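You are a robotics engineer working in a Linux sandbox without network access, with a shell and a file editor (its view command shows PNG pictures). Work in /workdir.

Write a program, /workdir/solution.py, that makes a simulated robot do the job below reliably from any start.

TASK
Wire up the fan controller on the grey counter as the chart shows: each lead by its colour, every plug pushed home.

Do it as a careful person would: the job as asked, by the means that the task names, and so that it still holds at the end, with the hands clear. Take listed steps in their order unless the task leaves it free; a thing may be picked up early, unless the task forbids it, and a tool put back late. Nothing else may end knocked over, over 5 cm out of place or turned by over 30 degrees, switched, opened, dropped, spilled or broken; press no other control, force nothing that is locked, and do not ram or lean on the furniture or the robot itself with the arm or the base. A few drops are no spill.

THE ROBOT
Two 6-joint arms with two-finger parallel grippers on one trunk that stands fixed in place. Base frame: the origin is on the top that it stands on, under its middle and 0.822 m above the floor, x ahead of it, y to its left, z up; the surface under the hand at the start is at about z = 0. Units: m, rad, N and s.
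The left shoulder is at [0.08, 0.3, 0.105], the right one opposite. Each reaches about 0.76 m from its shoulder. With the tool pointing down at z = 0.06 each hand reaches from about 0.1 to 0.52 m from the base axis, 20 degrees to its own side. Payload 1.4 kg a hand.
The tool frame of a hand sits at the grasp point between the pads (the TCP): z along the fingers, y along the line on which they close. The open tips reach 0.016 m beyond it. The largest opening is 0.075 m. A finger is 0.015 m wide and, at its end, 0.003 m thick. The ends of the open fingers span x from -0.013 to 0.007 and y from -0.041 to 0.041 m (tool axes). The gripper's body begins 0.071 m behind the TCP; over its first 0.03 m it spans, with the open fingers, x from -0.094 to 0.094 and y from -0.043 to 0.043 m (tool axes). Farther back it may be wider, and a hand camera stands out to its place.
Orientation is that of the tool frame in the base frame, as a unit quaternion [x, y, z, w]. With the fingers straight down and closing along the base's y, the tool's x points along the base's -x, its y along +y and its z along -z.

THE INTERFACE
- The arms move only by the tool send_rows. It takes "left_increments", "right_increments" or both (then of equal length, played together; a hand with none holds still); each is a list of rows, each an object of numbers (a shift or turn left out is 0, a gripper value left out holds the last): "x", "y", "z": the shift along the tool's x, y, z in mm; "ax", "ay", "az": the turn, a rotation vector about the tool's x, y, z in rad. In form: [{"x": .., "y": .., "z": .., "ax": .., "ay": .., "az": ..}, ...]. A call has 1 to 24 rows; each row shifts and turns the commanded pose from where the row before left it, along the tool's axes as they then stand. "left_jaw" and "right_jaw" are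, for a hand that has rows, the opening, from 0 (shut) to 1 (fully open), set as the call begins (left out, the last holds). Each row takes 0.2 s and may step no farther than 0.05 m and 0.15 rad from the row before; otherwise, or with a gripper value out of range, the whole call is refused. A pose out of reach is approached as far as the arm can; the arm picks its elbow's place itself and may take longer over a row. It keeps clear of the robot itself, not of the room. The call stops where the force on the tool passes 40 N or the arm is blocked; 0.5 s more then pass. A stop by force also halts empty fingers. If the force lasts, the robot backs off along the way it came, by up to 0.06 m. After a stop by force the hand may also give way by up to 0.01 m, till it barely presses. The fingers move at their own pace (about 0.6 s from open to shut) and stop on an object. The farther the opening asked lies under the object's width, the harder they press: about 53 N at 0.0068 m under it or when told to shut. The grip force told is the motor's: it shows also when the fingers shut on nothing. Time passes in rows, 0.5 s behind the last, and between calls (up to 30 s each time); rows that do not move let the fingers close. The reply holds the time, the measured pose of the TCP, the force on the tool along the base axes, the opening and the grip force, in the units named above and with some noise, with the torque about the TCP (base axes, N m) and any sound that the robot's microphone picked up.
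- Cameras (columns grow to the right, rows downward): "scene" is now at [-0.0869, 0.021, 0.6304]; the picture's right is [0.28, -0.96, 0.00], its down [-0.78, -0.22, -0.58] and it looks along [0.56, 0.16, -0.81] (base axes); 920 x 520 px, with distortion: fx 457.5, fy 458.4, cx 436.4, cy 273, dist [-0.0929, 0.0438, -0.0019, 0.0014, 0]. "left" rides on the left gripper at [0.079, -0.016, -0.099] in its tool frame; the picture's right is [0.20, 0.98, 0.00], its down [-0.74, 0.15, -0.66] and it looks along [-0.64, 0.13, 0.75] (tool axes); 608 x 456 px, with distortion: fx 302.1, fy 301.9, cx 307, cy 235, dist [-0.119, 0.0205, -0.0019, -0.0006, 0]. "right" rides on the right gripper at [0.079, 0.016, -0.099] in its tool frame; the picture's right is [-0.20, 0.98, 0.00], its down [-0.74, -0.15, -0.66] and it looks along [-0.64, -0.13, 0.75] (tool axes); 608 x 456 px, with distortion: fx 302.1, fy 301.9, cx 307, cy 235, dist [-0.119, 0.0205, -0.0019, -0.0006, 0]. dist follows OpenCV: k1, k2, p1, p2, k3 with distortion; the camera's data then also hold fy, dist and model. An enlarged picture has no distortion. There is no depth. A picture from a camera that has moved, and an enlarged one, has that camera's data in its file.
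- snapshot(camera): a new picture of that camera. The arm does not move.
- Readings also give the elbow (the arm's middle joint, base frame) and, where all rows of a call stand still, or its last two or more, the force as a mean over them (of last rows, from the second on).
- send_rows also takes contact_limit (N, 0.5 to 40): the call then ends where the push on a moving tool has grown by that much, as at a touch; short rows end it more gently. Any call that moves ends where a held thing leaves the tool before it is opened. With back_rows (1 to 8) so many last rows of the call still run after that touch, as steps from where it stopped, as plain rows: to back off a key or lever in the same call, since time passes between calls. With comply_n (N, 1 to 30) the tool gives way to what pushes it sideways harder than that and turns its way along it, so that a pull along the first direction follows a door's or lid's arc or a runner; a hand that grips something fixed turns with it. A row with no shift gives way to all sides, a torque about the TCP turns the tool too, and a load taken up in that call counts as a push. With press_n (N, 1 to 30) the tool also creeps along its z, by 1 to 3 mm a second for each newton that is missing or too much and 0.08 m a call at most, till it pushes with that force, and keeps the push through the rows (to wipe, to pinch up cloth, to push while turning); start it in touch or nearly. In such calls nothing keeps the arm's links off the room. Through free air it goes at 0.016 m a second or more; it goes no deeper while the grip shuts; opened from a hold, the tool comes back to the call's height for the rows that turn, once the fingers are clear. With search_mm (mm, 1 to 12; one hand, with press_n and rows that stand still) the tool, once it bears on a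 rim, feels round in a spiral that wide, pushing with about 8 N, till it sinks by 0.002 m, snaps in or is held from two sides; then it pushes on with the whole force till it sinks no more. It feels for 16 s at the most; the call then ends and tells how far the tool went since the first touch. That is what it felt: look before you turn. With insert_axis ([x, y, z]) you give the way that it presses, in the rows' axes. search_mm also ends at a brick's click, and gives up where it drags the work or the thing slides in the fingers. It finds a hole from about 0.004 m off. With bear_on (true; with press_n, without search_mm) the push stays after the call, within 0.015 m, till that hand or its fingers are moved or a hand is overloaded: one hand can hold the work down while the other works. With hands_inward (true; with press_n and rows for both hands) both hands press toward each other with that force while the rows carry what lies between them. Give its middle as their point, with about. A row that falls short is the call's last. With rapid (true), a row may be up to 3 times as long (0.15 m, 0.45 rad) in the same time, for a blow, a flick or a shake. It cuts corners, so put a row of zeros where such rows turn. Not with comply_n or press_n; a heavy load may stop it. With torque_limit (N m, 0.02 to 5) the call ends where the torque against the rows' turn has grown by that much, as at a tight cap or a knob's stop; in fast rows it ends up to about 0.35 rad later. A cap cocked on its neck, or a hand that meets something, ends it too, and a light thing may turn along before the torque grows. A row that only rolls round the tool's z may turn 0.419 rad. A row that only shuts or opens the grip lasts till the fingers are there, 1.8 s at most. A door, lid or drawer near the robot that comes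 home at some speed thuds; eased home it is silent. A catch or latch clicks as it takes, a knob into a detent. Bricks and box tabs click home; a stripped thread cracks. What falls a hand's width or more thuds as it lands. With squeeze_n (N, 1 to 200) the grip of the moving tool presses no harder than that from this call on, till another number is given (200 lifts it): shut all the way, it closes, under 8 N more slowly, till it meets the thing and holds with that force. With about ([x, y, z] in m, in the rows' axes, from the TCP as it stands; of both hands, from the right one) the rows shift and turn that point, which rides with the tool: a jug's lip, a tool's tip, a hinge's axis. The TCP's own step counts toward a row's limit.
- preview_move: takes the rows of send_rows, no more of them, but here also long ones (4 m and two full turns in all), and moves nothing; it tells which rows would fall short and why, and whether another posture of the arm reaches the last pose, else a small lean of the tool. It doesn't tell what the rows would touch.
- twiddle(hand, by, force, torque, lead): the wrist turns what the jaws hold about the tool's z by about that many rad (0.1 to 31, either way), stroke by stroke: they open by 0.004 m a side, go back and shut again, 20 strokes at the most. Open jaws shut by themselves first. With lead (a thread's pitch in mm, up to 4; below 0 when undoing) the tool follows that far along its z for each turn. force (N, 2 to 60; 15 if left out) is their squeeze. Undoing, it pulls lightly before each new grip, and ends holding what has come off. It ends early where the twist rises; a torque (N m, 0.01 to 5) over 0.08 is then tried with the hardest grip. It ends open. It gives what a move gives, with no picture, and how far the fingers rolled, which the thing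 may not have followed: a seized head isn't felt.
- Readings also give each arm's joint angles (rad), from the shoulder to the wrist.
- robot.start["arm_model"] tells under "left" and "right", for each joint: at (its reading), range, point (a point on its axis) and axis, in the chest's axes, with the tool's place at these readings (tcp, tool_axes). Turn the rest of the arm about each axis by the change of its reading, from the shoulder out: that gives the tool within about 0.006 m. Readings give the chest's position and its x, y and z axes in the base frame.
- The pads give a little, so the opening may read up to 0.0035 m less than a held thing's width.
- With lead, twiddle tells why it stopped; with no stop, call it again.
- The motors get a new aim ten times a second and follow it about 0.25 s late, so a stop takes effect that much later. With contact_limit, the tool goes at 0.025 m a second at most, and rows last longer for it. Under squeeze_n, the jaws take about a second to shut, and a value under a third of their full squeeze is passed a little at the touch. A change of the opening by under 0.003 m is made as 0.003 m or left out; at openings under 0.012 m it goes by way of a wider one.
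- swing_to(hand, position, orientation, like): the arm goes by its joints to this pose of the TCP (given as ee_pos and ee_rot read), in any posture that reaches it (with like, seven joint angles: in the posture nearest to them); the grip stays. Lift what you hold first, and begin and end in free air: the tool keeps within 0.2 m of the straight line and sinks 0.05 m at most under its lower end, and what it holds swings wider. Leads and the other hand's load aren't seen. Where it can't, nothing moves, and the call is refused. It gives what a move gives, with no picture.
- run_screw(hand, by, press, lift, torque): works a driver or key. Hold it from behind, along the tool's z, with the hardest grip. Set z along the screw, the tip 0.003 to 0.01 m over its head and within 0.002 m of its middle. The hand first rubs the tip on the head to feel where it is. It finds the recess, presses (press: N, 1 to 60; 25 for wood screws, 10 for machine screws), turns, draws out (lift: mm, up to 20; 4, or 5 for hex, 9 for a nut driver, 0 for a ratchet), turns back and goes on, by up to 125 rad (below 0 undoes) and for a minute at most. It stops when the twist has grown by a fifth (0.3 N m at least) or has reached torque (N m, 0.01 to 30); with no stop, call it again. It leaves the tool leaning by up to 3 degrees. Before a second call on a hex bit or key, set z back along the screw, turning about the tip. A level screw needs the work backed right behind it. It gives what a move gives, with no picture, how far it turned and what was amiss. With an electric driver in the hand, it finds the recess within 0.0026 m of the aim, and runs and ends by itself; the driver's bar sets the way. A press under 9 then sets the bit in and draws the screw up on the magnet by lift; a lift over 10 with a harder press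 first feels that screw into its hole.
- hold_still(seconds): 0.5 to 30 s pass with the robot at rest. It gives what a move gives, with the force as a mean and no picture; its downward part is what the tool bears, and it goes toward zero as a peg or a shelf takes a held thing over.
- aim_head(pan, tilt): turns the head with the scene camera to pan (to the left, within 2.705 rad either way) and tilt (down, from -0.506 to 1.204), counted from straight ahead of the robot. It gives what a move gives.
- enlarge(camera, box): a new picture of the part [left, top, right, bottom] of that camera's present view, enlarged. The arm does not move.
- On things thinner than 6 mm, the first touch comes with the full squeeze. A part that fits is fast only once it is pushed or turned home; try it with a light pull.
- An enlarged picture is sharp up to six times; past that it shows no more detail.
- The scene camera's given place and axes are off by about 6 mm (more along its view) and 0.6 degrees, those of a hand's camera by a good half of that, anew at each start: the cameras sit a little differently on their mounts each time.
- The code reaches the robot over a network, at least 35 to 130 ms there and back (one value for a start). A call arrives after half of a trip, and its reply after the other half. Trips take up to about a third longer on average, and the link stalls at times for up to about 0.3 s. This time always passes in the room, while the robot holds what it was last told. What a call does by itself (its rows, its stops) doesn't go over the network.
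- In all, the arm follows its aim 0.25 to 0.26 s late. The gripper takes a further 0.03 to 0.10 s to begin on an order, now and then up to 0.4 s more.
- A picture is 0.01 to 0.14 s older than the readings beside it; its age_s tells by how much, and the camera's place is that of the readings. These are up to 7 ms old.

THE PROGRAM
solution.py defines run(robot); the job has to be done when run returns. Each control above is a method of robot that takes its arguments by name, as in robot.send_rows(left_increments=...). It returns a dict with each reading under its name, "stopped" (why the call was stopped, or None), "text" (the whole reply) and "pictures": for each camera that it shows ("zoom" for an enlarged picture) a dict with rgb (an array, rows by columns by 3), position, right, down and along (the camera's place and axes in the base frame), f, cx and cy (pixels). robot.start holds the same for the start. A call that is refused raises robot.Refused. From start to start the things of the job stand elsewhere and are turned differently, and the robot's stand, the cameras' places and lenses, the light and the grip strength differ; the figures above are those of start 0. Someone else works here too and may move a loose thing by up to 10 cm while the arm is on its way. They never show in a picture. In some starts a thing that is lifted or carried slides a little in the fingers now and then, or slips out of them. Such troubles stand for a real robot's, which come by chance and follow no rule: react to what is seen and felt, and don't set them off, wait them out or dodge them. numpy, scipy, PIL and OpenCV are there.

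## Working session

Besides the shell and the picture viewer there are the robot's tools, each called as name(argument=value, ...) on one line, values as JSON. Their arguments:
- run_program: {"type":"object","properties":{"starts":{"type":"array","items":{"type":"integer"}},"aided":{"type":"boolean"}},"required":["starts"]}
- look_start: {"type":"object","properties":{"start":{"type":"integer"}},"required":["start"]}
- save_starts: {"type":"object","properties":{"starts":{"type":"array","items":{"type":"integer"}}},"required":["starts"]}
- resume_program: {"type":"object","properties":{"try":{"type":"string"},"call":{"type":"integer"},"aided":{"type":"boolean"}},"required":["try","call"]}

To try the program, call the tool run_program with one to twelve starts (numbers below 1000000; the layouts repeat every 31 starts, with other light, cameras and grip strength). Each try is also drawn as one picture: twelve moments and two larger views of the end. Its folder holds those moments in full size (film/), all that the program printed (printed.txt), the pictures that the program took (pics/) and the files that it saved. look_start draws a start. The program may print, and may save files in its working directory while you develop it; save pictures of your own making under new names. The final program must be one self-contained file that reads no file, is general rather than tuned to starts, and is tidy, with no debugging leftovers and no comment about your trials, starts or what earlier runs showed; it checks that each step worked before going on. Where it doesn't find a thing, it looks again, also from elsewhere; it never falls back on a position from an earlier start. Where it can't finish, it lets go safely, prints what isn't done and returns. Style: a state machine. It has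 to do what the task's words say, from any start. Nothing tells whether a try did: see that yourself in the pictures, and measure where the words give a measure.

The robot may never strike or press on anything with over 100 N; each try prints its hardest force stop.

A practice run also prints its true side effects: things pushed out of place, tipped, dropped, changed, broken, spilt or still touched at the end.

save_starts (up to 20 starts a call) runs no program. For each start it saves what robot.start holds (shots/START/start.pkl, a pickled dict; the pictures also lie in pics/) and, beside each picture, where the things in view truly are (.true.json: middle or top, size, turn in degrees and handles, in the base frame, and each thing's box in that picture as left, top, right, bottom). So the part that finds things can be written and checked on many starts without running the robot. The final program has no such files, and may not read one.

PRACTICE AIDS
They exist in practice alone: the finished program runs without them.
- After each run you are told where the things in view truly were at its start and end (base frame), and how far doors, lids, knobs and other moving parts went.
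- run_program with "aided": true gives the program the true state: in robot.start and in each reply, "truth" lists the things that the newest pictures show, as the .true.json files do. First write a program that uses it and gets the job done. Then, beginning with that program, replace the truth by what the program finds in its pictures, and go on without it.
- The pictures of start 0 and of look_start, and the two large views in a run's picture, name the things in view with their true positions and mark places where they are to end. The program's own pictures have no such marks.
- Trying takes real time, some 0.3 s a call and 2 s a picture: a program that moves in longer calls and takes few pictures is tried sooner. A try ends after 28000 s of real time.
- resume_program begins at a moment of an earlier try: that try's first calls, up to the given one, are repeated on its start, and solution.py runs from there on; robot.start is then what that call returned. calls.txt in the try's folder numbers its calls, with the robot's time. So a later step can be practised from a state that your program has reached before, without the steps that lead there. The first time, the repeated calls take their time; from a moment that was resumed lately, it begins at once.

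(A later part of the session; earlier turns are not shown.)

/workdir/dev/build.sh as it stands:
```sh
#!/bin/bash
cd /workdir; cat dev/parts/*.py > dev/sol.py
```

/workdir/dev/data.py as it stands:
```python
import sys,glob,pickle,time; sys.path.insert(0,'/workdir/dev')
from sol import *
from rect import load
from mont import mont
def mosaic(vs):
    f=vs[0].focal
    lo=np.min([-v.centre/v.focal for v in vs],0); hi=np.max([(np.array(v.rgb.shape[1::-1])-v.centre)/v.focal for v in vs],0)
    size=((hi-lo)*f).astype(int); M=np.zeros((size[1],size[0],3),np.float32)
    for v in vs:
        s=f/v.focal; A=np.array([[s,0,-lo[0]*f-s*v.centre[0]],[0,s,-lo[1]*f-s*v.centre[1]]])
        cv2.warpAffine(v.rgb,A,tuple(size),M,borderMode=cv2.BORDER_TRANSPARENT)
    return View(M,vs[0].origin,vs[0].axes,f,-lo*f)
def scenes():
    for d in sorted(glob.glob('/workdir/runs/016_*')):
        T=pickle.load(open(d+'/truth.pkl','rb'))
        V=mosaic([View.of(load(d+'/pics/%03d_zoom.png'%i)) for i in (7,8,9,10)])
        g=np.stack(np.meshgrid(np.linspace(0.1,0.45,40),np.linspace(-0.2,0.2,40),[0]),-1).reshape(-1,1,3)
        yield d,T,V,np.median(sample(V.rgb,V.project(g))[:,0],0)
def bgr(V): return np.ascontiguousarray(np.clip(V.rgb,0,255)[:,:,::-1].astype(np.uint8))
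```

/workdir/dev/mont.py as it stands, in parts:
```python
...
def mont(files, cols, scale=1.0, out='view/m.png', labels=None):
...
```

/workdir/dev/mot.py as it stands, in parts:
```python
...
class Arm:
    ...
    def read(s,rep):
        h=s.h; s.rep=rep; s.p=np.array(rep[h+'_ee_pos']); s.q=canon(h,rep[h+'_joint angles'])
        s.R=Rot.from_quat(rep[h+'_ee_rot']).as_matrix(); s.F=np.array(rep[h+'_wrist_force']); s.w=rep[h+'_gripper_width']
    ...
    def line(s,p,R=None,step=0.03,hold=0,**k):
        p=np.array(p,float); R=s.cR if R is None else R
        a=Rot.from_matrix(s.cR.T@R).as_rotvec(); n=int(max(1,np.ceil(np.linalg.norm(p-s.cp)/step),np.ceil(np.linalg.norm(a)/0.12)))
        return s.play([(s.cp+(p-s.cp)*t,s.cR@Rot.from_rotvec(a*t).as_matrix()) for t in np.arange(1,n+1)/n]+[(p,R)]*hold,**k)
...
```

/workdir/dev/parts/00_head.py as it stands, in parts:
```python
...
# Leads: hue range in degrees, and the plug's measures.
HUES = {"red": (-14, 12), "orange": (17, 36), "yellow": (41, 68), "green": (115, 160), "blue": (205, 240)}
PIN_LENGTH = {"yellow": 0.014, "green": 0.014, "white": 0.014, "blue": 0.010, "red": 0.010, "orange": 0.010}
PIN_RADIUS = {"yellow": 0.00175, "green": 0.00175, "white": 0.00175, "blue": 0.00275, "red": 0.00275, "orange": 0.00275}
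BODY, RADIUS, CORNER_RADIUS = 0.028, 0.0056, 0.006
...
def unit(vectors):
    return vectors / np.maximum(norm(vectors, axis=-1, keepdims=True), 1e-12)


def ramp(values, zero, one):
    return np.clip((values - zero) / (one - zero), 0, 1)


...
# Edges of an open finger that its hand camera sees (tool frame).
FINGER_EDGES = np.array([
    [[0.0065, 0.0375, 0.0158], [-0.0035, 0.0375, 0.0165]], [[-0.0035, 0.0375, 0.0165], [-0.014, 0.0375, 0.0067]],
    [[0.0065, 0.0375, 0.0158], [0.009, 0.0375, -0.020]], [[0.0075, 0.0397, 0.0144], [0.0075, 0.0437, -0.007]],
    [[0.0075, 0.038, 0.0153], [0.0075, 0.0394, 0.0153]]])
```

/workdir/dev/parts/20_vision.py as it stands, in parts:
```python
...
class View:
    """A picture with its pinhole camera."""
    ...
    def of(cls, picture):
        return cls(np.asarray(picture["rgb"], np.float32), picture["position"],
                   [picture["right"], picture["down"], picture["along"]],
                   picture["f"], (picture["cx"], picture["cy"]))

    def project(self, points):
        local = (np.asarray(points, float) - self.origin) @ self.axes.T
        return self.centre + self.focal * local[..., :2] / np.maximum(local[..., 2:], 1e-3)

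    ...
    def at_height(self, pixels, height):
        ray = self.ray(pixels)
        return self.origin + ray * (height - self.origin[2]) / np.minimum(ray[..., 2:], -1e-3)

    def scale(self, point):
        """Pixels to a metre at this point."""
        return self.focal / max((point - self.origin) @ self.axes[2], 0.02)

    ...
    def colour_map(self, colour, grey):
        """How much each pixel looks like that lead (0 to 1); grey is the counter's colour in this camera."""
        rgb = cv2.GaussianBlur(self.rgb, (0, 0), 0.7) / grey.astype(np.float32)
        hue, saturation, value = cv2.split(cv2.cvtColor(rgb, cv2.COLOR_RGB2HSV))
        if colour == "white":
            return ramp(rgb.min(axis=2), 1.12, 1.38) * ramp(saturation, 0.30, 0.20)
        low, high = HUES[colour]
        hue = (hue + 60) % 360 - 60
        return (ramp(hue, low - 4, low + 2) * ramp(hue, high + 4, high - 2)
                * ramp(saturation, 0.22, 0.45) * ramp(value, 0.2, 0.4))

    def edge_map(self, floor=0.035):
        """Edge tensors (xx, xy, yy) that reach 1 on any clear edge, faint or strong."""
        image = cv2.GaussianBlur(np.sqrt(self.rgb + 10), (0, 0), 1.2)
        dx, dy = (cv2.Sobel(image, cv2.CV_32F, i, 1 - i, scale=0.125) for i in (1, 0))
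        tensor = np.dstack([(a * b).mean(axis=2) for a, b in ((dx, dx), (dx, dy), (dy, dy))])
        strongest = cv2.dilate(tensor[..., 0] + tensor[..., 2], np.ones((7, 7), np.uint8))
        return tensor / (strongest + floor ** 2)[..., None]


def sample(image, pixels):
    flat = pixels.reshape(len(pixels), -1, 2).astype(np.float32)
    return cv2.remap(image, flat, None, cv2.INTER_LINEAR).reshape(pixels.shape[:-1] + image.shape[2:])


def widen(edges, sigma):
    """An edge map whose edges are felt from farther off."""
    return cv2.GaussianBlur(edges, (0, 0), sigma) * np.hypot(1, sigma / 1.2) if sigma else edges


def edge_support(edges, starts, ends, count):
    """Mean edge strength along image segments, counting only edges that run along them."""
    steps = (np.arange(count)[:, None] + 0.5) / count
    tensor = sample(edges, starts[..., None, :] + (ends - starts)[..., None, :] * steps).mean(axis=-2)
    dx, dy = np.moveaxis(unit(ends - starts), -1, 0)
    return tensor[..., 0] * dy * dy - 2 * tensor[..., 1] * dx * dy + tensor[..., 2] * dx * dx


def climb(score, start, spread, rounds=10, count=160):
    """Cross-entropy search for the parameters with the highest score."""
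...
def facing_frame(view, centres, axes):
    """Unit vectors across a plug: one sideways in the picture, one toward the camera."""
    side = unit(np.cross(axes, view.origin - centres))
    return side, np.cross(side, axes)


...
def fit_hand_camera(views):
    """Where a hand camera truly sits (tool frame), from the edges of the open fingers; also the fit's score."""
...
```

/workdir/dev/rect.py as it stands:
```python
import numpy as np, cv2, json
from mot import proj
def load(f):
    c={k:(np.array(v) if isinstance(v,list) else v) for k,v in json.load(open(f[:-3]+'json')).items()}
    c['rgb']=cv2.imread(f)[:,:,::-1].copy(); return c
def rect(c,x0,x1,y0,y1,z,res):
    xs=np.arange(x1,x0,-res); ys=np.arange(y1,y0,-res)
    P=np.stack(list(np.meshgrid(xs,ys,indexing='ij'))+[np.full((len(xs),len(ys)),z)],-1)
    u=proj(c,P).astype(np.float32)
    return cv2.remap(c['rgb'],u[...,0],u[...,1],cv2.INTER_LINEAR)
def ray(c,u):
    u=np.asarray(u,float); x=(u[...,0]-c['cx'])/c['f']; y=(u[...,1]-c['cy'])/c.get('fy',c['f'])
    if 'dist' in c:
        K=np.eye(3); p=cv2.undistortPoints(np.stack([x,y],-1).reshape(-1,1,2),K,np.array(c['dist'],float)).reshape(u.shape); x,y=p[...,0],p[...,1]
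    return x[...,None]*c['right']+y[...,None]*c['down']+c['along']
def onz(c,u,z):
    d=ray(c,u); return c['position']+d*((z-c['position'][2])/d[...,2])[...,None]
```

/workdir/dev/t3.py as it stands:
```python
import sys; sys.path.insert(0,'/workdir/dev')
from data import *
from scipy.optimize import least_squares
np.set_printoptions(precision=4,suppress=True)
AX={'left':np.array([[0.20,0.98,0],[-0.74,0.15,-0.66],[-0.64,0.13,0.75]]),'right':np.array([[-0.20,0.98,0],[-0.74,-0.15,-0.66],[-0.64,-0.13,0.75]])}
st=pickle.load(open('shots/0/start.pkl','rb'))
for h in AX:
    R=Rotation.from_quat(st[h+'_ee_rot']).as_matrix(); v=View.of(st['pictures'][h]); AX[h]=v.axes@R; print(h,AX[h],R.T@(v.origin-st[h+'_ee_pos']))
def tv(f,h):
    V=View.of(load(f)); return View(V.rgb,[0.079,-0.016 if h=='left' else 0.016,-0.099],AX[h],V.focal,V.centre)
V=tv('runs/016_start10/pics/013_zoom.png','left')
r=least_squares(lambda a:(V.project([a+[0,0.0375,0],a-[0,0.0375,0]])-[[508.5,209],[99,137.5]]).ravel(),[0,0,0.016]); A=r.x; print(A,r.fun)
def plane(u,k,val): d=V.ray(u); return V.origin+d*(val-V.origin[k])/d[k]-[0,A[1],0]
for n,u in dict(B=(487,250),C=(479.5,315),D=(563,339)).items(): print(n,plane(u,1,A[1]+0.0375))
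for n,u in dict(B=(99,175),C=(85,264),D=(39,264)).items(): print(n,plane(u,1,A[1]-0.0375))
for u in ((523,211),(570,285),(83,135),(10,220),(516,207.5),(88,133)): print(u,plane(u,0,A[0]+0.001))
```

View /workdir/view/m0.png

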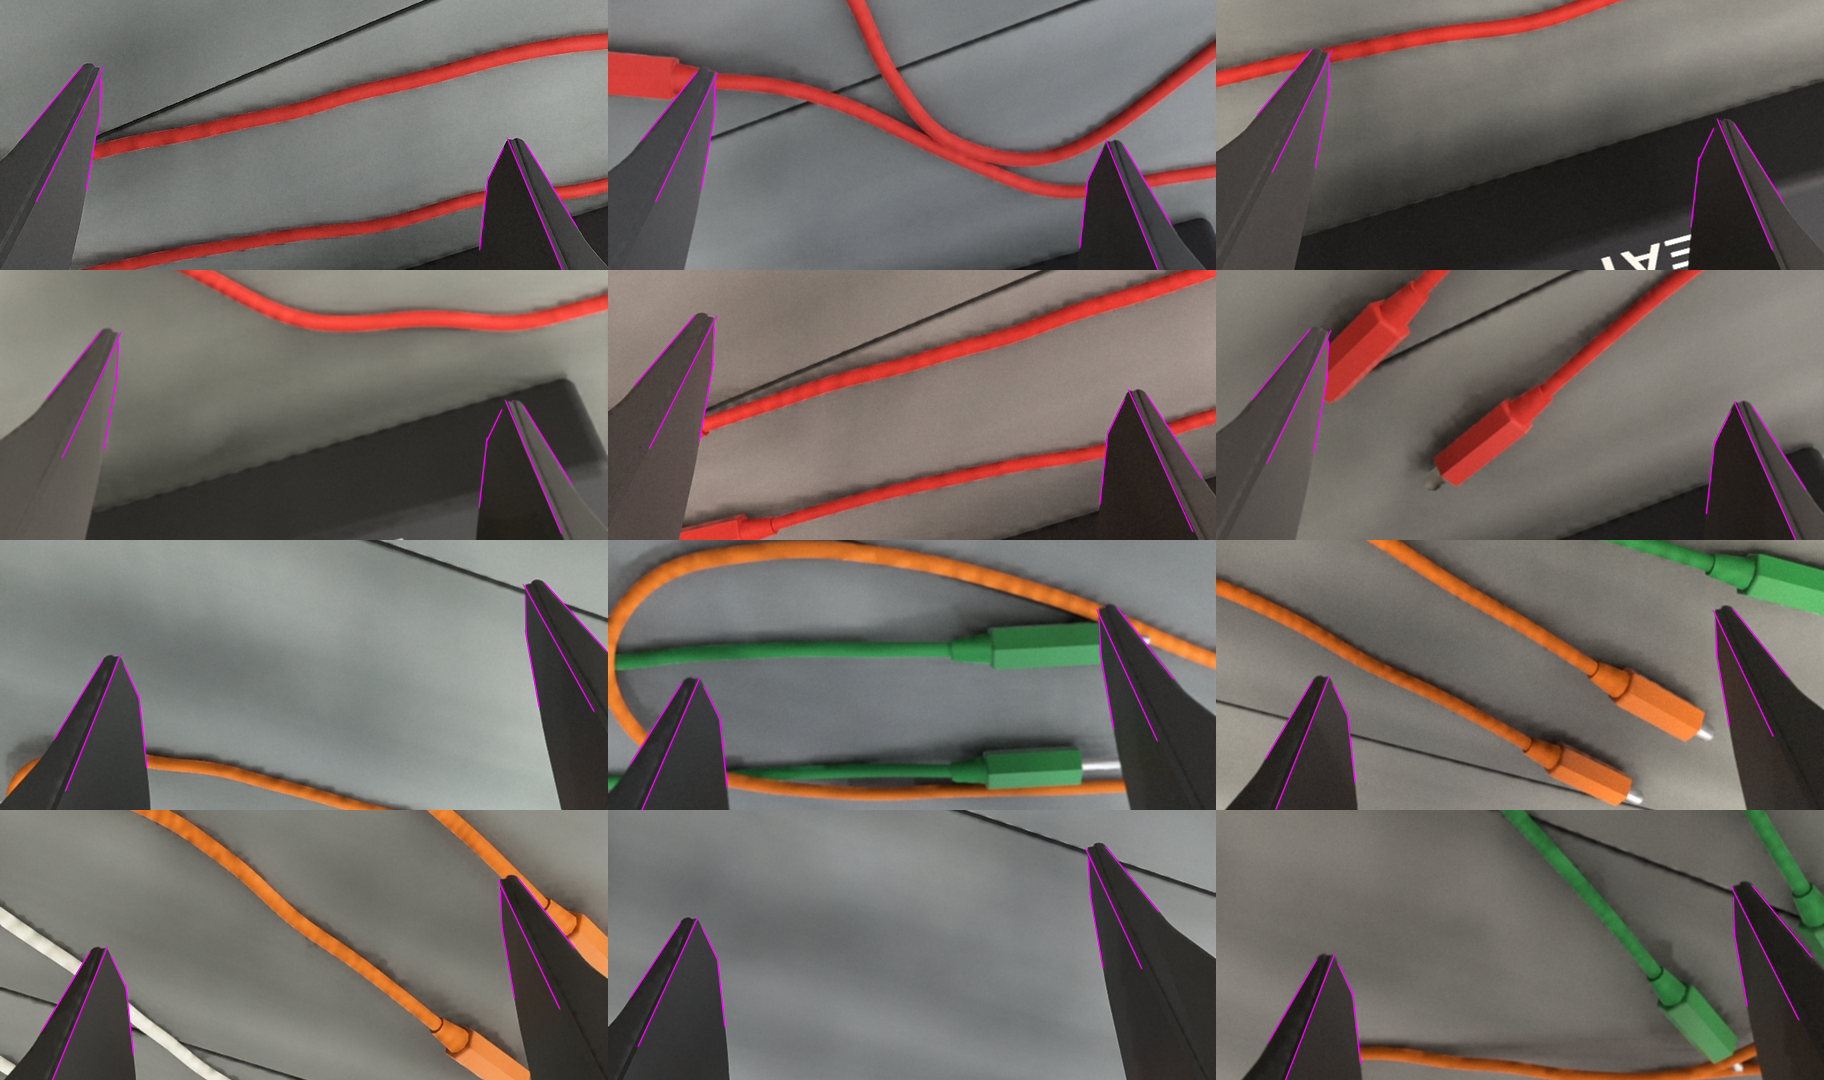

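```bash
cd /workdir; python - <<'E'
import re
p='dev/parts/00_head.py'; s=open(p).read()
s=s[:s.index('FINGER_EDGES = ')]+'''FINGER_EDGES = np.array([
    [[0.0045, 0.0373, 0.0158], [-0.0036, 0.0373, 0.0159]], [[-0.0033, 0.0373, 0.0164], [-0.0134, 0.0375, 0.0061]],
    [[0.0072, 0.0368, 0.0152], [0.0070, 0.0387, -0.0199]], [[0.0072, 0.0402, 0.0144], [0.0069, 0.0442, -0.0069]]])
PINCH = np.array([0.001, 0.0, 0.011])  # where the pads hold a plug
RING_RADIUS = 0.00975
'''
open(p,'w').write(s)
p='dev/parts/20_vision.py'; s=open(p).read()
a=s.index('        rgb = cv2.GaussianBlur(self.rgb, (0, 0), 0.7)'); b=s.index('    def edge_map')
s=s[:a]+'''        rgb = np.minimum(cv2.GaussianBlur(self.rgb, (0, 0), 0.7) / grey, 255 / grey.max()).astype(np.float32)
        hue, saturation, value = cv2.split(cv2.cvtColor(rgb, cv2.COLOR_RGB2HSV))
        if colour == "white":
            return ramp(rgb.mean(axis=2), 1.14, 1.36) * ramp(saturation, 0.30, 0.20)
        low, high = HUES[colour]
        hue = (hue + 60) % 360 - 60
        return (ramp(hue, low - 3, low + 2) * ramp(hue, high + 3, high - 2)
                * ramp(saturation * np.maximum(value, 1), 0.2, 0.4) * ramp(value, 0.2, 0.4))

'''+s[b:]
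s+='''

def held_pose(trials):
    """Front face centre and axis (tool frame) of a plug in the fingers, from reach, offset, side, angle and slew."""
    reach, offset, side, angle, slew = trials.T[:5]
    axes = unit(np.stack([np.sin(angle), slew, np.cos(angle)], axis=-1))
    across = np.stack([np.cos(angle), 0 * angle, -np.sin(angle)], axis=-1)
    return PINCH + reach[:, None] * axes + offset[:, None] * across + side[:, None] * [0, 1, 0], axes


def held_lines(view, trials, colour):
    """The picture's segments of a held plug's edges: sides, ridges, front, back and pin."""
    fronts, axes = held_pose(trials)
    side, toward = facing_frame(view, fronts, axes)
    turns = (trials[:, 5:6] + np.arange(7) * np.pi / 3)[..., None]
    corners = fronts[:, None] + CORNER_RADIUS * (np.cos(turns) * side[:, None] + np.sin(turns) * toward[:, None])
    front, middle, back = (view.project(corners - length * axes[:, None]) for length in (0, 0.4 * BODY, BODY))
    length, radius = PIN_LENGTH[colour], PIN_RADIUS[colour]
    pin = [view.project(fronts[:, None] + along * axes[:, None] + radius * side[:, None] * [[1], [-1]])
           for along in (0.4 * length, length - 0.0012)]
    return [(front[:, [0, 3]], middle[:, [0, 3]]), (front[:, 1:3], back[:, 1:3]), (front[:, :3], front[:, 1:4]),
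            (back[:, :3], back[:, 1:4]), tuple(pin)]


def fit_held_plug(view, mask, colour, angle):
    """Pose parameters of the plug in the fingers (view in the tool frame), and the fit's score."""
    edges = view.edge_map()
    usual, doubt = np.array([0.015, 0, 0, angle, 0]), np.array([0.02, 0.004, 0.0012, 0.6, 0.04])

    def outline(trials, gap):
        fronts, axes = held_pose(trials)
        side, toward = facing_frame(view, fronts, axes)
        slant = np.sign(np.sum(axes * (view.origin - fronts), axis=1))[:, None]
        along, across = np.array([0.002, 0.005, 0.008, 0.002, 0.005, 0.008]), np.repeat([1, -1], 3)
        cap = np.array([-0.8, -0.55, 0.55, 0.8])

        def tint(lengthwise, sideways, depth):
            return sample(mask, view.project(fronts[:, None] + lengthwise[:, None] * axes[:, None]
                                             + sideways[:, None] * side[:, None]
                                             + depth[..., None] * toward[:, None])).mean(axis=1)

        bulge = -slant * np.sqrt(1 - cap ** 2) * RADIUS
        return (tint(-along, across * (RADIUS - gap), 0 * along) - tint(-along, across * (RADIUS + gap), 0 * along)
                + tint(0 * cap - gap, cap * RADIUS, bulge) - tint(0 * cap + gap, cap * RADIUS, bulge)) / 2

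    def prior(trials):
        return 0.02 * (((trials[:, :5] - usual) / doubt) ** 2).sum(axis=1)

    def score(trials, edges):
        support = [edge_support(edges, *ends, 10) for ends in held_lines(view, trials, colour)]
        lengths = norm(np.subtract(*held_lines(view, trials, colour)[2]), axis=-1)
        return ((2 * support[0].mean(axis=1) + 1.5 * support[1].mean(axis=1)
                 + 2.5 * (support[2] * lengths).sum(axis=1) / lengths.sum(axis=1)
                 + 0.7 * support[3].mean(axis=1) + 0.8 * support[4].mean(axis=1)) / 7.5
                + 0.4 * outline(trials, 0.0012) - prior(trials) - np.maximum(abs(trials[:, 5]) - 0.6, 0))

    grid = np.stack(np.meshgrid(np.arange(0.002, 0.034, 0.001), [0], np.linspace(-0.002, 0.002, 5),
                                angle + np.linspace(-0.5, 0.5, 11), np.linspace(-0.08, 0.08, 3)), axis=-1).reshape(-1, 5)
    rough = grid[np.argmax(outline(grid, 0.002) + outline(grid, 0.001) - 2 * prior(grid))]
    wide, fits = widen(edges, 3), []
    for roll in (-0.35, 0, 0.35):
        pose, _ = climb(lambda t: score(t, wide), [*rough, roll], [0.0015, 0.002, 0.0006, 0.15, 0.03, 0.15], 10, 200)
        fits.append(climb(lambda t: score(t, edges), pose, [0.0006, 0.0008, 0.0002, 0.04, 0.01, 0.04], 12, 200))
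    return max(fits, key=lambda fit: fit[1])


# --------------------------------------------------------------------------- sockets in pictures

def ring_points(centres, leans, radius, count=48):
    turns = np.linspace(0, 2 * np.pi, count, endpoint=False)
    flat = np.stack([np.cos(turns), np.sin(turns)], axis=-1) * radius
    return centres[:, None] + np.concatenate([np.broadcast_to(flat, (len(centres), count, 2)),
                                              -(leans @ flat.T)[..., None]], axis=-1)


def fit_ring(view, guess, reach, hidden):
    """Centre and upward normal of the socket's ring near guess, and the share of its rim that was seen.

    hidden marks the pixels that the held plug and the fingers cover.
    """
    edges = view.edge_map(0.02) * ~hidden[..., None]
    blue = np.log(cv2.GaussianBlur(view.rgb[..., 2], (0, 0), 1.5) + 20)
    sight = unit(guess - view.origin)
    basis = np.vstack([view.axes[:2], sight])

    def score(trials, edges, gap):
        centres, leans = guess + trials[:, :3] @ basis, trials[:, 3:]
        rim, inner, outer = (view.project(ring_points(centres, leans, RING_RADIUS + shift)) for shift in (0, -gap, gap))
        tangent = unit(np.roll(rim, -1, axis=1) - np.roll(rim, 1, axis=1))
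        brighter = ramp(sample(blue, inner) - sample(blue, outer), 0, 0.05)
        return (edge_support(edges, rim - tangent, rim + tangent, 1) * (0.3 + 0.7 * brighter)).mean(axis=1)

    span = np.arange(-reach, reach, 0.0007)
    grid = np.stack(np.meshgrid(span, span, np.linspace(-0.012, 0.012, 3), [0], [0]), axis=-1).reshape(-1, 5)
    wide = widen(edges, 0.0006 * view.scale(guess))
    scores = np.concatenate([score(part, wide, 0.0015) for part in np.array_split(grid, 1 + len(grid) // 8000)])
    fits = []
    for _ in range(3):
        pose = grid[scores.argmax()]
        scores[norm(grid[:, :2] - pose[:2], axis=1) < 0.004] = -1
        pose, _ = climb(lambda t: score(t, wide, 0.0012), pose, [0.0005, 0.0005, 0.006, 0.06, 0.06], 6, 120)
        fits.append(climb(lambda t: score(t, edges, 0.0008), pose, [0.0002, 0.0002, 0.002, 0.02, 0.02], 10, 120))
    pose, value = max(fits, key=lambda fit: fit[1])
    return guess + pose[:3] @ basis, unit(np.array([*pose[3:], 1])), value
'''
open(p,'w').write(s)
p='dev/parts/00_head.py'; s=open(p).read()
s=s.replace('"orange": (17, 36), "yellow": (41, 68)','"orange": (17, 35), "yellow": (39, 76)'); open(p,'w').write(s)
E
dev/build.sh; cat > dev/t5.py <<'E'
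exec(open('/workdir/dev/t3.py').read().split('V=tv')[0])
c=load('shots/0/pics/000_left.png'); K=np.array([[c['f'],0,c['cx']],[0,c['fy'],c['cy']],[0,0,1]]); K2=np.array([[740,0,304],[0,740,265],[0,0,1.]])
m=cv2.initUndistortRectifyMap(K,np.array(c['dist'],float),None,K2,(608,454),cv2.CV_32FC1); im=cv2.remap(c['rgb'],*m,cv2.INTER_CUBIC)
O,s=fit_hand_camera([View(im.astype(np.float32),[0.079,-0.016,-0.099],AX['left'],740,[304,265])]); print(O,s)
ims=[]
for f,ang in [('runs/014_start0/pics/%03d_zoom.png'%i,0.45) for i in (35,38,40,42,44)]+[('runs/013_start0/pics/034_zoom.png',0.45),('runs/007_start0/pics/032_zoom.png',0.95),('runs/008_start0/pics/014_zoom.png',0.95),('runs/015_start0/pics/051_zoom.png',0.45)]:
    B=View.of(load(f)); V=View(B.rgb,O,AX['left'],B.focal,B.centre)
    if V.rgb.shape[1]!=608: continue
    t0=time.time(); mask=V.colour_map('yellow',np.array([150,152,152.])); p,s=fit_held_plug(V,mask,'yellow',ang)
    fr,ax=held_pose(p[None]); tip=fr[0]+0.014*ax[0]
    print(f[5:8],f[-12:-9],'%.1fs %.2f'%(time.time()-t0,s),(p[:3]*1000).round(1),np.degrees(p[3:]).round(1),'tip',(tip*1000).round(1),V.project(tip).round(1))
    im=bgr(V)
    for A,Bq in held_lines(V,p[None],'yellow'):
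        for a,b in zip(A[0],Bq[0]): cv2.line(im,tuple((a*16).astype(int)),tuple((b*16).astype(int)),(255,0,255),1,cv2.LINE_AA,4)
    cv2.circle(im,tuple(V.project(tip).astype(int)),2,(0,255,0),-1)
    if '014_s' in f or '015_s' in f:
        R=B.axes.T@AX['left']; tipw=B.origin+R@(tip-O); t0=time.time()
        g=B.at_height(V.project(tip),tipw[2]-0.003)
        cen,n,s=fit_ring(B,g,0.015,cv2.dilate((mask>0.5).astype(np.uint8),np.ones((9,9)))>0)
        print('      ring %.1fs %.2f'%(time.time()-t0,s),((cen-tipw)*1000).round(1),np.degrees(n[:2]).round(1),'plug up',np.degrees(-(R@ax[0])[:2]).round(1))
        for u in B.project(ring_points(cen[None],n[None,:2]/n[2],RING_RADIUS))[0]: cv2.circle(im,tuple((u*16).astype(int)),12,(0,0,255),-1,cv2.LINE_AA,4)
    ims.append(im)
mont(ims,3,1,'view/m0.png')
E
python dev/t5.py
```

```text
left [[ 0.2034  0.9791  0.0006]
 [-0.7387  0.1539 -0.6562]
 [-0.6425  0.1331  0.7546]] [ 0.0777 -0.0153 -0.0995]
right [[-0.2013  0.9795  0.0015]
 [-0.7389 -0.1509 -0.6566]
 [-0.643  -0.1334  0.7542]] [ 0.0791  0.0168 -0.1006]
[ 0.0867 -0.0172 -0.1021] 0.7348402781592224
014 035 0.2s 1.05 [22.1 -4.5 -0. ] [ 24.1  -0.1 -11.7] tip [11.6 -0.1 45.8] [314.1 129.2]
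      ring 0.1s 0.28 [ -2.9 -15.5  23.2] [8.2 5. ] plug up [-1.7  1.2]
014 038 0.2s 1.10 [22.2 -4.8  0.1] [ 24.1  -0.2 -11.7] tip [11.4 -0.1 46. ] [313.9 129.4]
      ring 0.1s 0.86 [ 5.5 -3.9 -5.9] [-0.6  3.3] plug up [0.3 0.5]
014 040 0.2s 1.09 [22.5 -4.5  0. ] [ 22.4   0.1 -11.6] tip [10.8  0.1 46.5] [313.9 132.1]
      ring 0.2s 0.86 [ 4.3 -0.8 -5.9] [-0.6  3.3] plug up [-1.4  0.2]
014 042 0.2s 1.07 [22.6 -4.7  0. ] [ 22.7   0.1 -11.5] tip [10.8  0.1 46.6] [314.1 131.7]
      ring 0.1s 0.87 [ 3.5 -0.7 -5.3] [-0.5  3.4] plug up [-1.1  0.2]
014 044 0.2s 1.05 [22.2 -5.2  0.1] [ 25.1  -0.3 -11.5] tip [11.7 -0.1 46. ] [314.3 128. ]
      ring 0.1s 0.80 [3.8 0.7 0.7] [-0.3  3.3] plug up [1.3 0.6]
013 034 0.2s 1.04 [22.  -4.4 -0. ] [ 23.9  -0.1 -11.8] tip [11.6 -0.1 45.7] [314.  129.5]
007 032 0.2s 0.81 [13.2 -2.9  0.3] [50.4 -0.3  0.6] tip [20.1  0.1 30.6] [324.6 226.2]
008 014 0.2s 0.93 [20.6 -4.1 -0.1] [ 50.2   1.2 -26.8] tip [25.   0.7 36.3] [341.5 150.5]
015 051 0.2s 0.99 [22.2 -4.8  0. ] [ 24.3  -0.7 -12.4] tip [11.5 -0.4 45.9] [316.9  80. ]
      ring 0.1s 0.69 [3.5 0.8 6.9] [-0.3  3.1] plug up [-0.5  2.5]
```

View /workdir/view/m0.png

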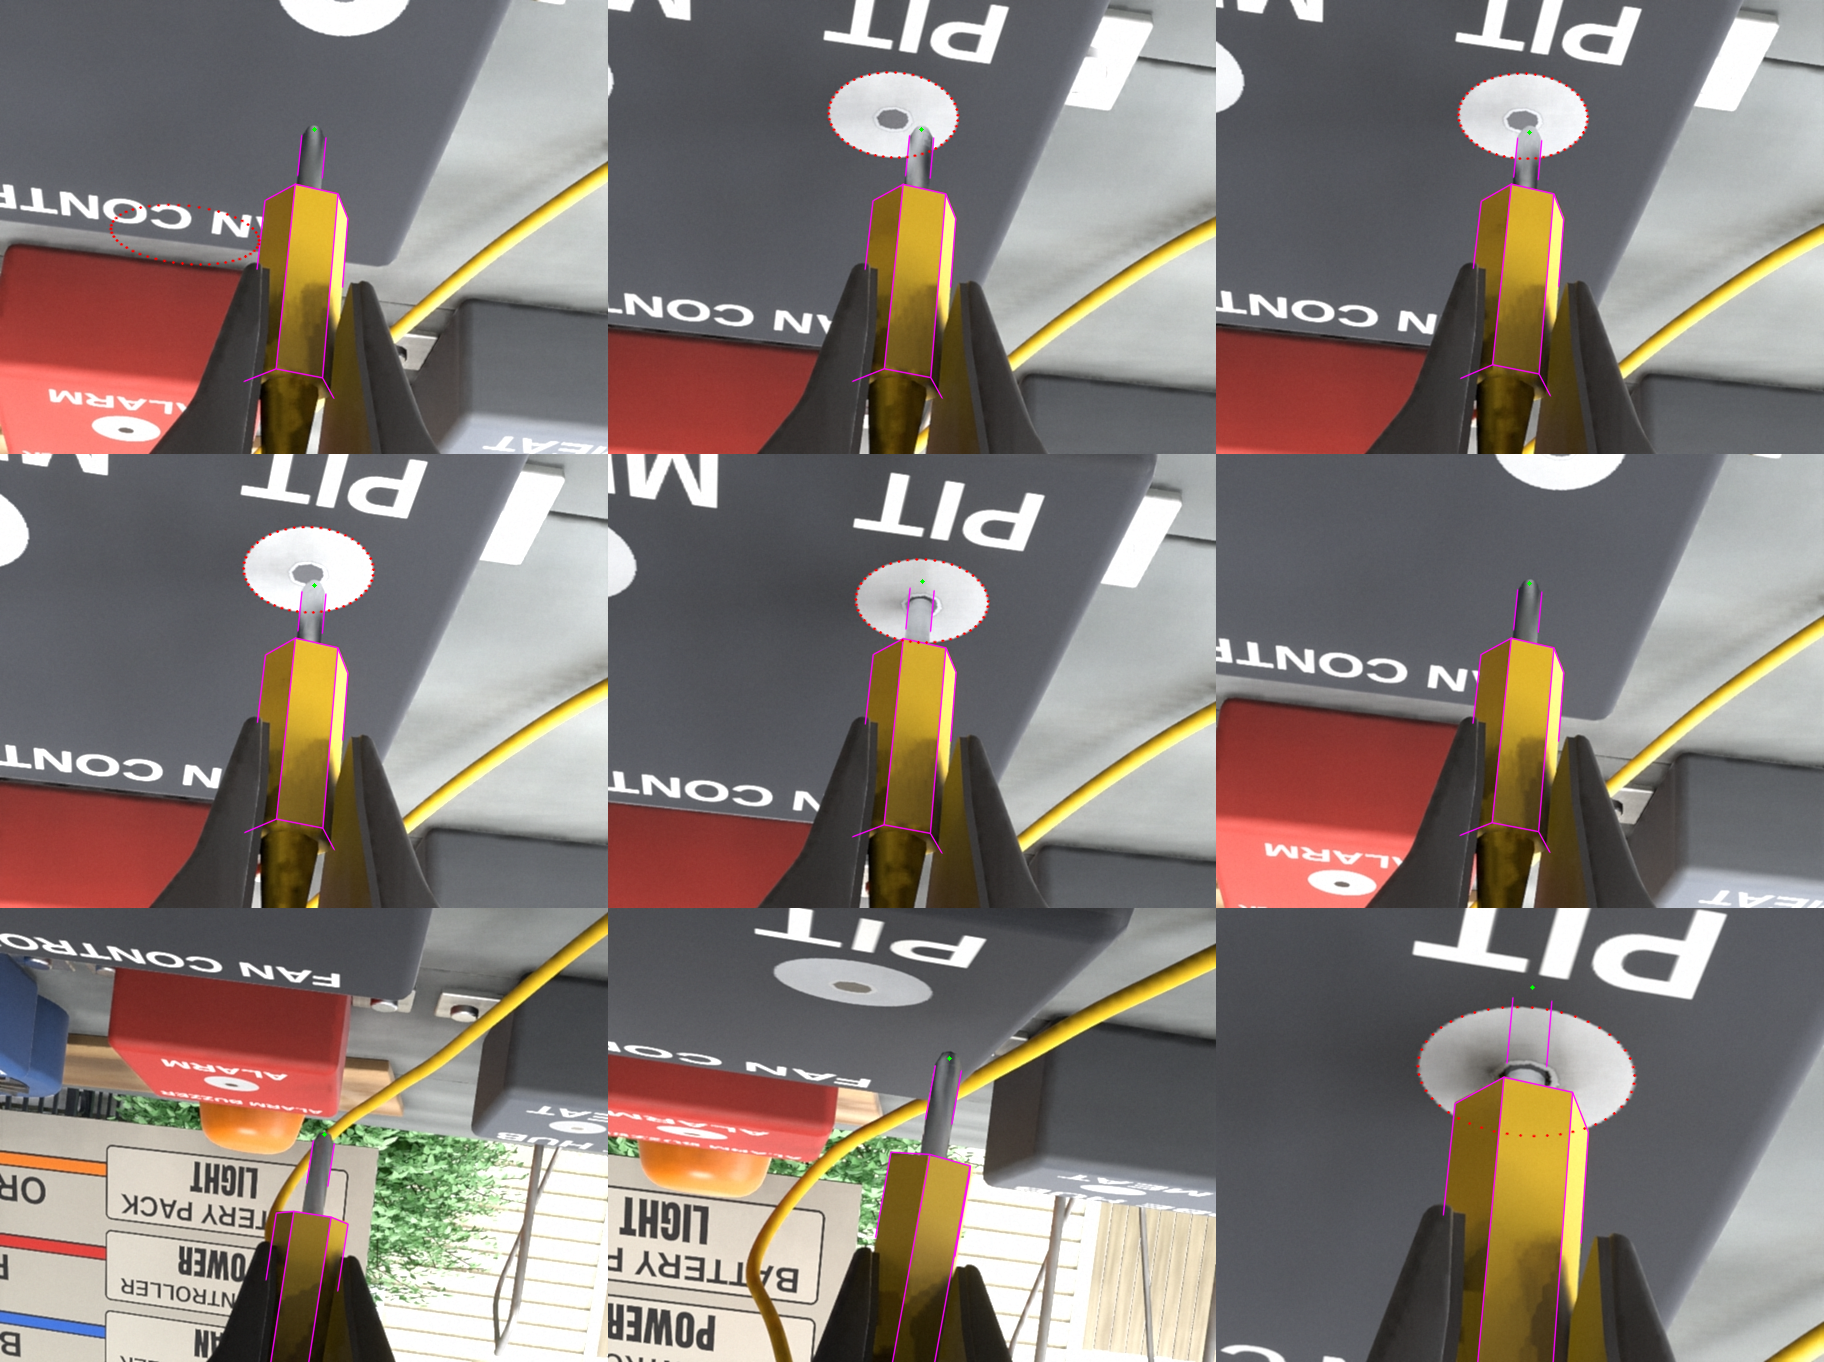

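```bash
cd /workdir
python - <<'E'
p='dev/parts/00_head.py'; s=open(p).read()
s=s.replace('RING_RADIUS = 0.00975\n','''
# The screwed-down devices, measured from the controller's middle socket.
RING_RADIUS, TOP = 0.0095, 0.040
SOCKETS = {
    "controller PIT": (0, 0.1), "controller MEAT": (0, 0.05), "controller ALARM": (0, 0),
    "controller FAN": (0, -0.05), "controller POWER": (0, -0.1),
    "hub PIT": (0.1825, 0.249), "hub MEAT": (0.1825, 0.193), "buzzer ALARM": (0.1825, 0.0705),
    "blower FAN": (0.1825, -0.0595), "battery POWER": (0.1825, -0.1915), "battery LIGHT": (0.1825, -0.2475),
    "grill LIGHT": (0.1825, -0.371)}
''')
open(p,'w').write(s)
p='dev/parts/20_vision.py'; s=open(p).read()
s+='''

def fit_panel(view):
    """Place of the controller's middle socket, the turn of the panel and the fit's score, from the scene picture."""
    step = 0.001
    xs, ys = np.arange(0.15, 0.72, step), np.arange(-0.45, 0.70, step)
    plane = np.stack(np.broadcast_arrays(xs[:, None], ys, TOP), axis=-1)
    top_view = sample(view.rgb.min(axis=2), view.project(plane))
    radius = np.hypot(*np.mgrid[-13:14, -13:14]) * step
    ring = (ramp(radius, RING_RADIUS + 0.0007, RING_RADIUS - 0.0007) * ramp(radius, 0.001, 0.004)).astype(np.float32)
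    likeness = np.maximum(np.pad(cv2.matchTemplate(top_view, ring, cv2.TM_CCOEFF_NORMED), 13), 0) ** 2
    layout = np.array(list(SOCKETS.values()))

    def score(trials, image):
        cos, sin = trials[:, 3:] * np.cos(trials[:, 2:3]), trials[:, 3:] * np.sin(trials[:, 2:3])
        x = trials[:, :1] + cos * layout[:, 0] - sin * layout[:, 1]
        y = trials[:, 1:2] + sin * layout[:, 0] + cos * layout[:, 1]
        return sample(image, np.stack([y - ys[0], x - xs[0]], axis=-1) / step).mean(axis=1)

    grid = np.stack(np.meshgrid(np.arange(0.18, 0.48, 0.004), np.arange(-0.05, 0.40, 0.004),
                                np.linspace(-0.2, 0.2, 21), [1]), axis=-1).reshape(-1, 4)
    wide = cv2.GaussianBlur(cv2.dilate(likeness, np.ones((5, 5), np.uint8)), (0, 0), 2)
    scores = np.concatenate([score(part, wide) for part in np.array_split(grid, 10)])
    pose, _ = climb(lambda trials: score(trials, wide), grid[scores.argmax()], [0.002, 0.002, 0.01, 0.01], 6)
    pose, value = climb(lambda trials: score(trials, likeness), pose, [0.001, 0.001, 0.004, 0.004], 8)
    return pose[:2], pose[2], pose[3], value
'''
open(p,'w').write(s)
E
dev/build.sh; cat > dev/t6.py <<'E'
import sys; sys.path.insert(0,'/workdir/dev')
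from data import *
np.set_printoptions(precision=4,suppress=True)
tops=[];res=[]
for d,T,V,grey in scenes():
    t0=time.time(); o,yaw,sc,val=fit_panel(V); print(d[-7:],o,'%.2f %.3f %.2f %.1fs'%(np.degrees(yaw),sc,val,time.time()-t0),V.origin)
    xs=np.arange(0.36,-0.07,-0.0005); ys=np.arange(0.33,-0.47,-0.0005); X,Y=np.meshgrid(xs,ys,indexing='ij'); c,s=sc*np.cos(yaw),sc*np.sin(yaw)
    tops.append(sample(V.rgb/grey*150,V.project(np.stack([o[0]+c*X-s*Y,o[1]+s*X+c*Y,0*X+TOP],-1))))
im=np.ascontiguousarray(np.clip(np.median(tops,0),0,255).astype(np.uint8)[:,:,::-1])
for x in np.arange(-0.05,0.36,0.05): r=int((0.36-x)/0.0005); cv2.line(im,(0,r),(1600,r),(255,255,0),1); cv2.putText(im,'%.2f'%x,(0,r),0,0.5,(255,0,255))
for y in np.arange(-0.45,0.33,0.05): r=int((0.33-y)/0.0005); cv2.line(im,(r,0),(r,900),(255,255,0),1); cv2.putText(im,'%.2f'%y,(r,850),0,0.5,(255,0,255))
for x,y in SOCKETS.values(): cv2.circle(im,(int(round((0.33-y)/0.0005)),int(round((0.36-x)/0.0005))),19,(255,0,255),1)
cv2.imwrite('/workdir/view/m0.png',im)
E
python dev/t6.py
```

```text
start10 [0.341  0.2328] -0.00 1.008 0.81 0.2s [-0.0887  0.0206  0.6284]
start17 [0.343  0.1363] -0.00 1.003 0.80 0.1s [-0.0887  0.0204  0.6284]
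start23 [0.2986 0.1931] 0.16 1.001 0.77 0.1s [-0.0886  0.0205  0.6284]
start26 [0.2835 0.1363] 0.61 1.003 0.83 0.1s [-0.0887  0.0203  0.6283]
start30 [0.3306 0.2257] -0.54 0.987 0.78 0.1s [-0.0888  0.0205  0.6283]
_start5 [0.3295 0.124 ] 0.31 0.994 0.81 0.1s [-0.0887  0.0205  0.6283]
```

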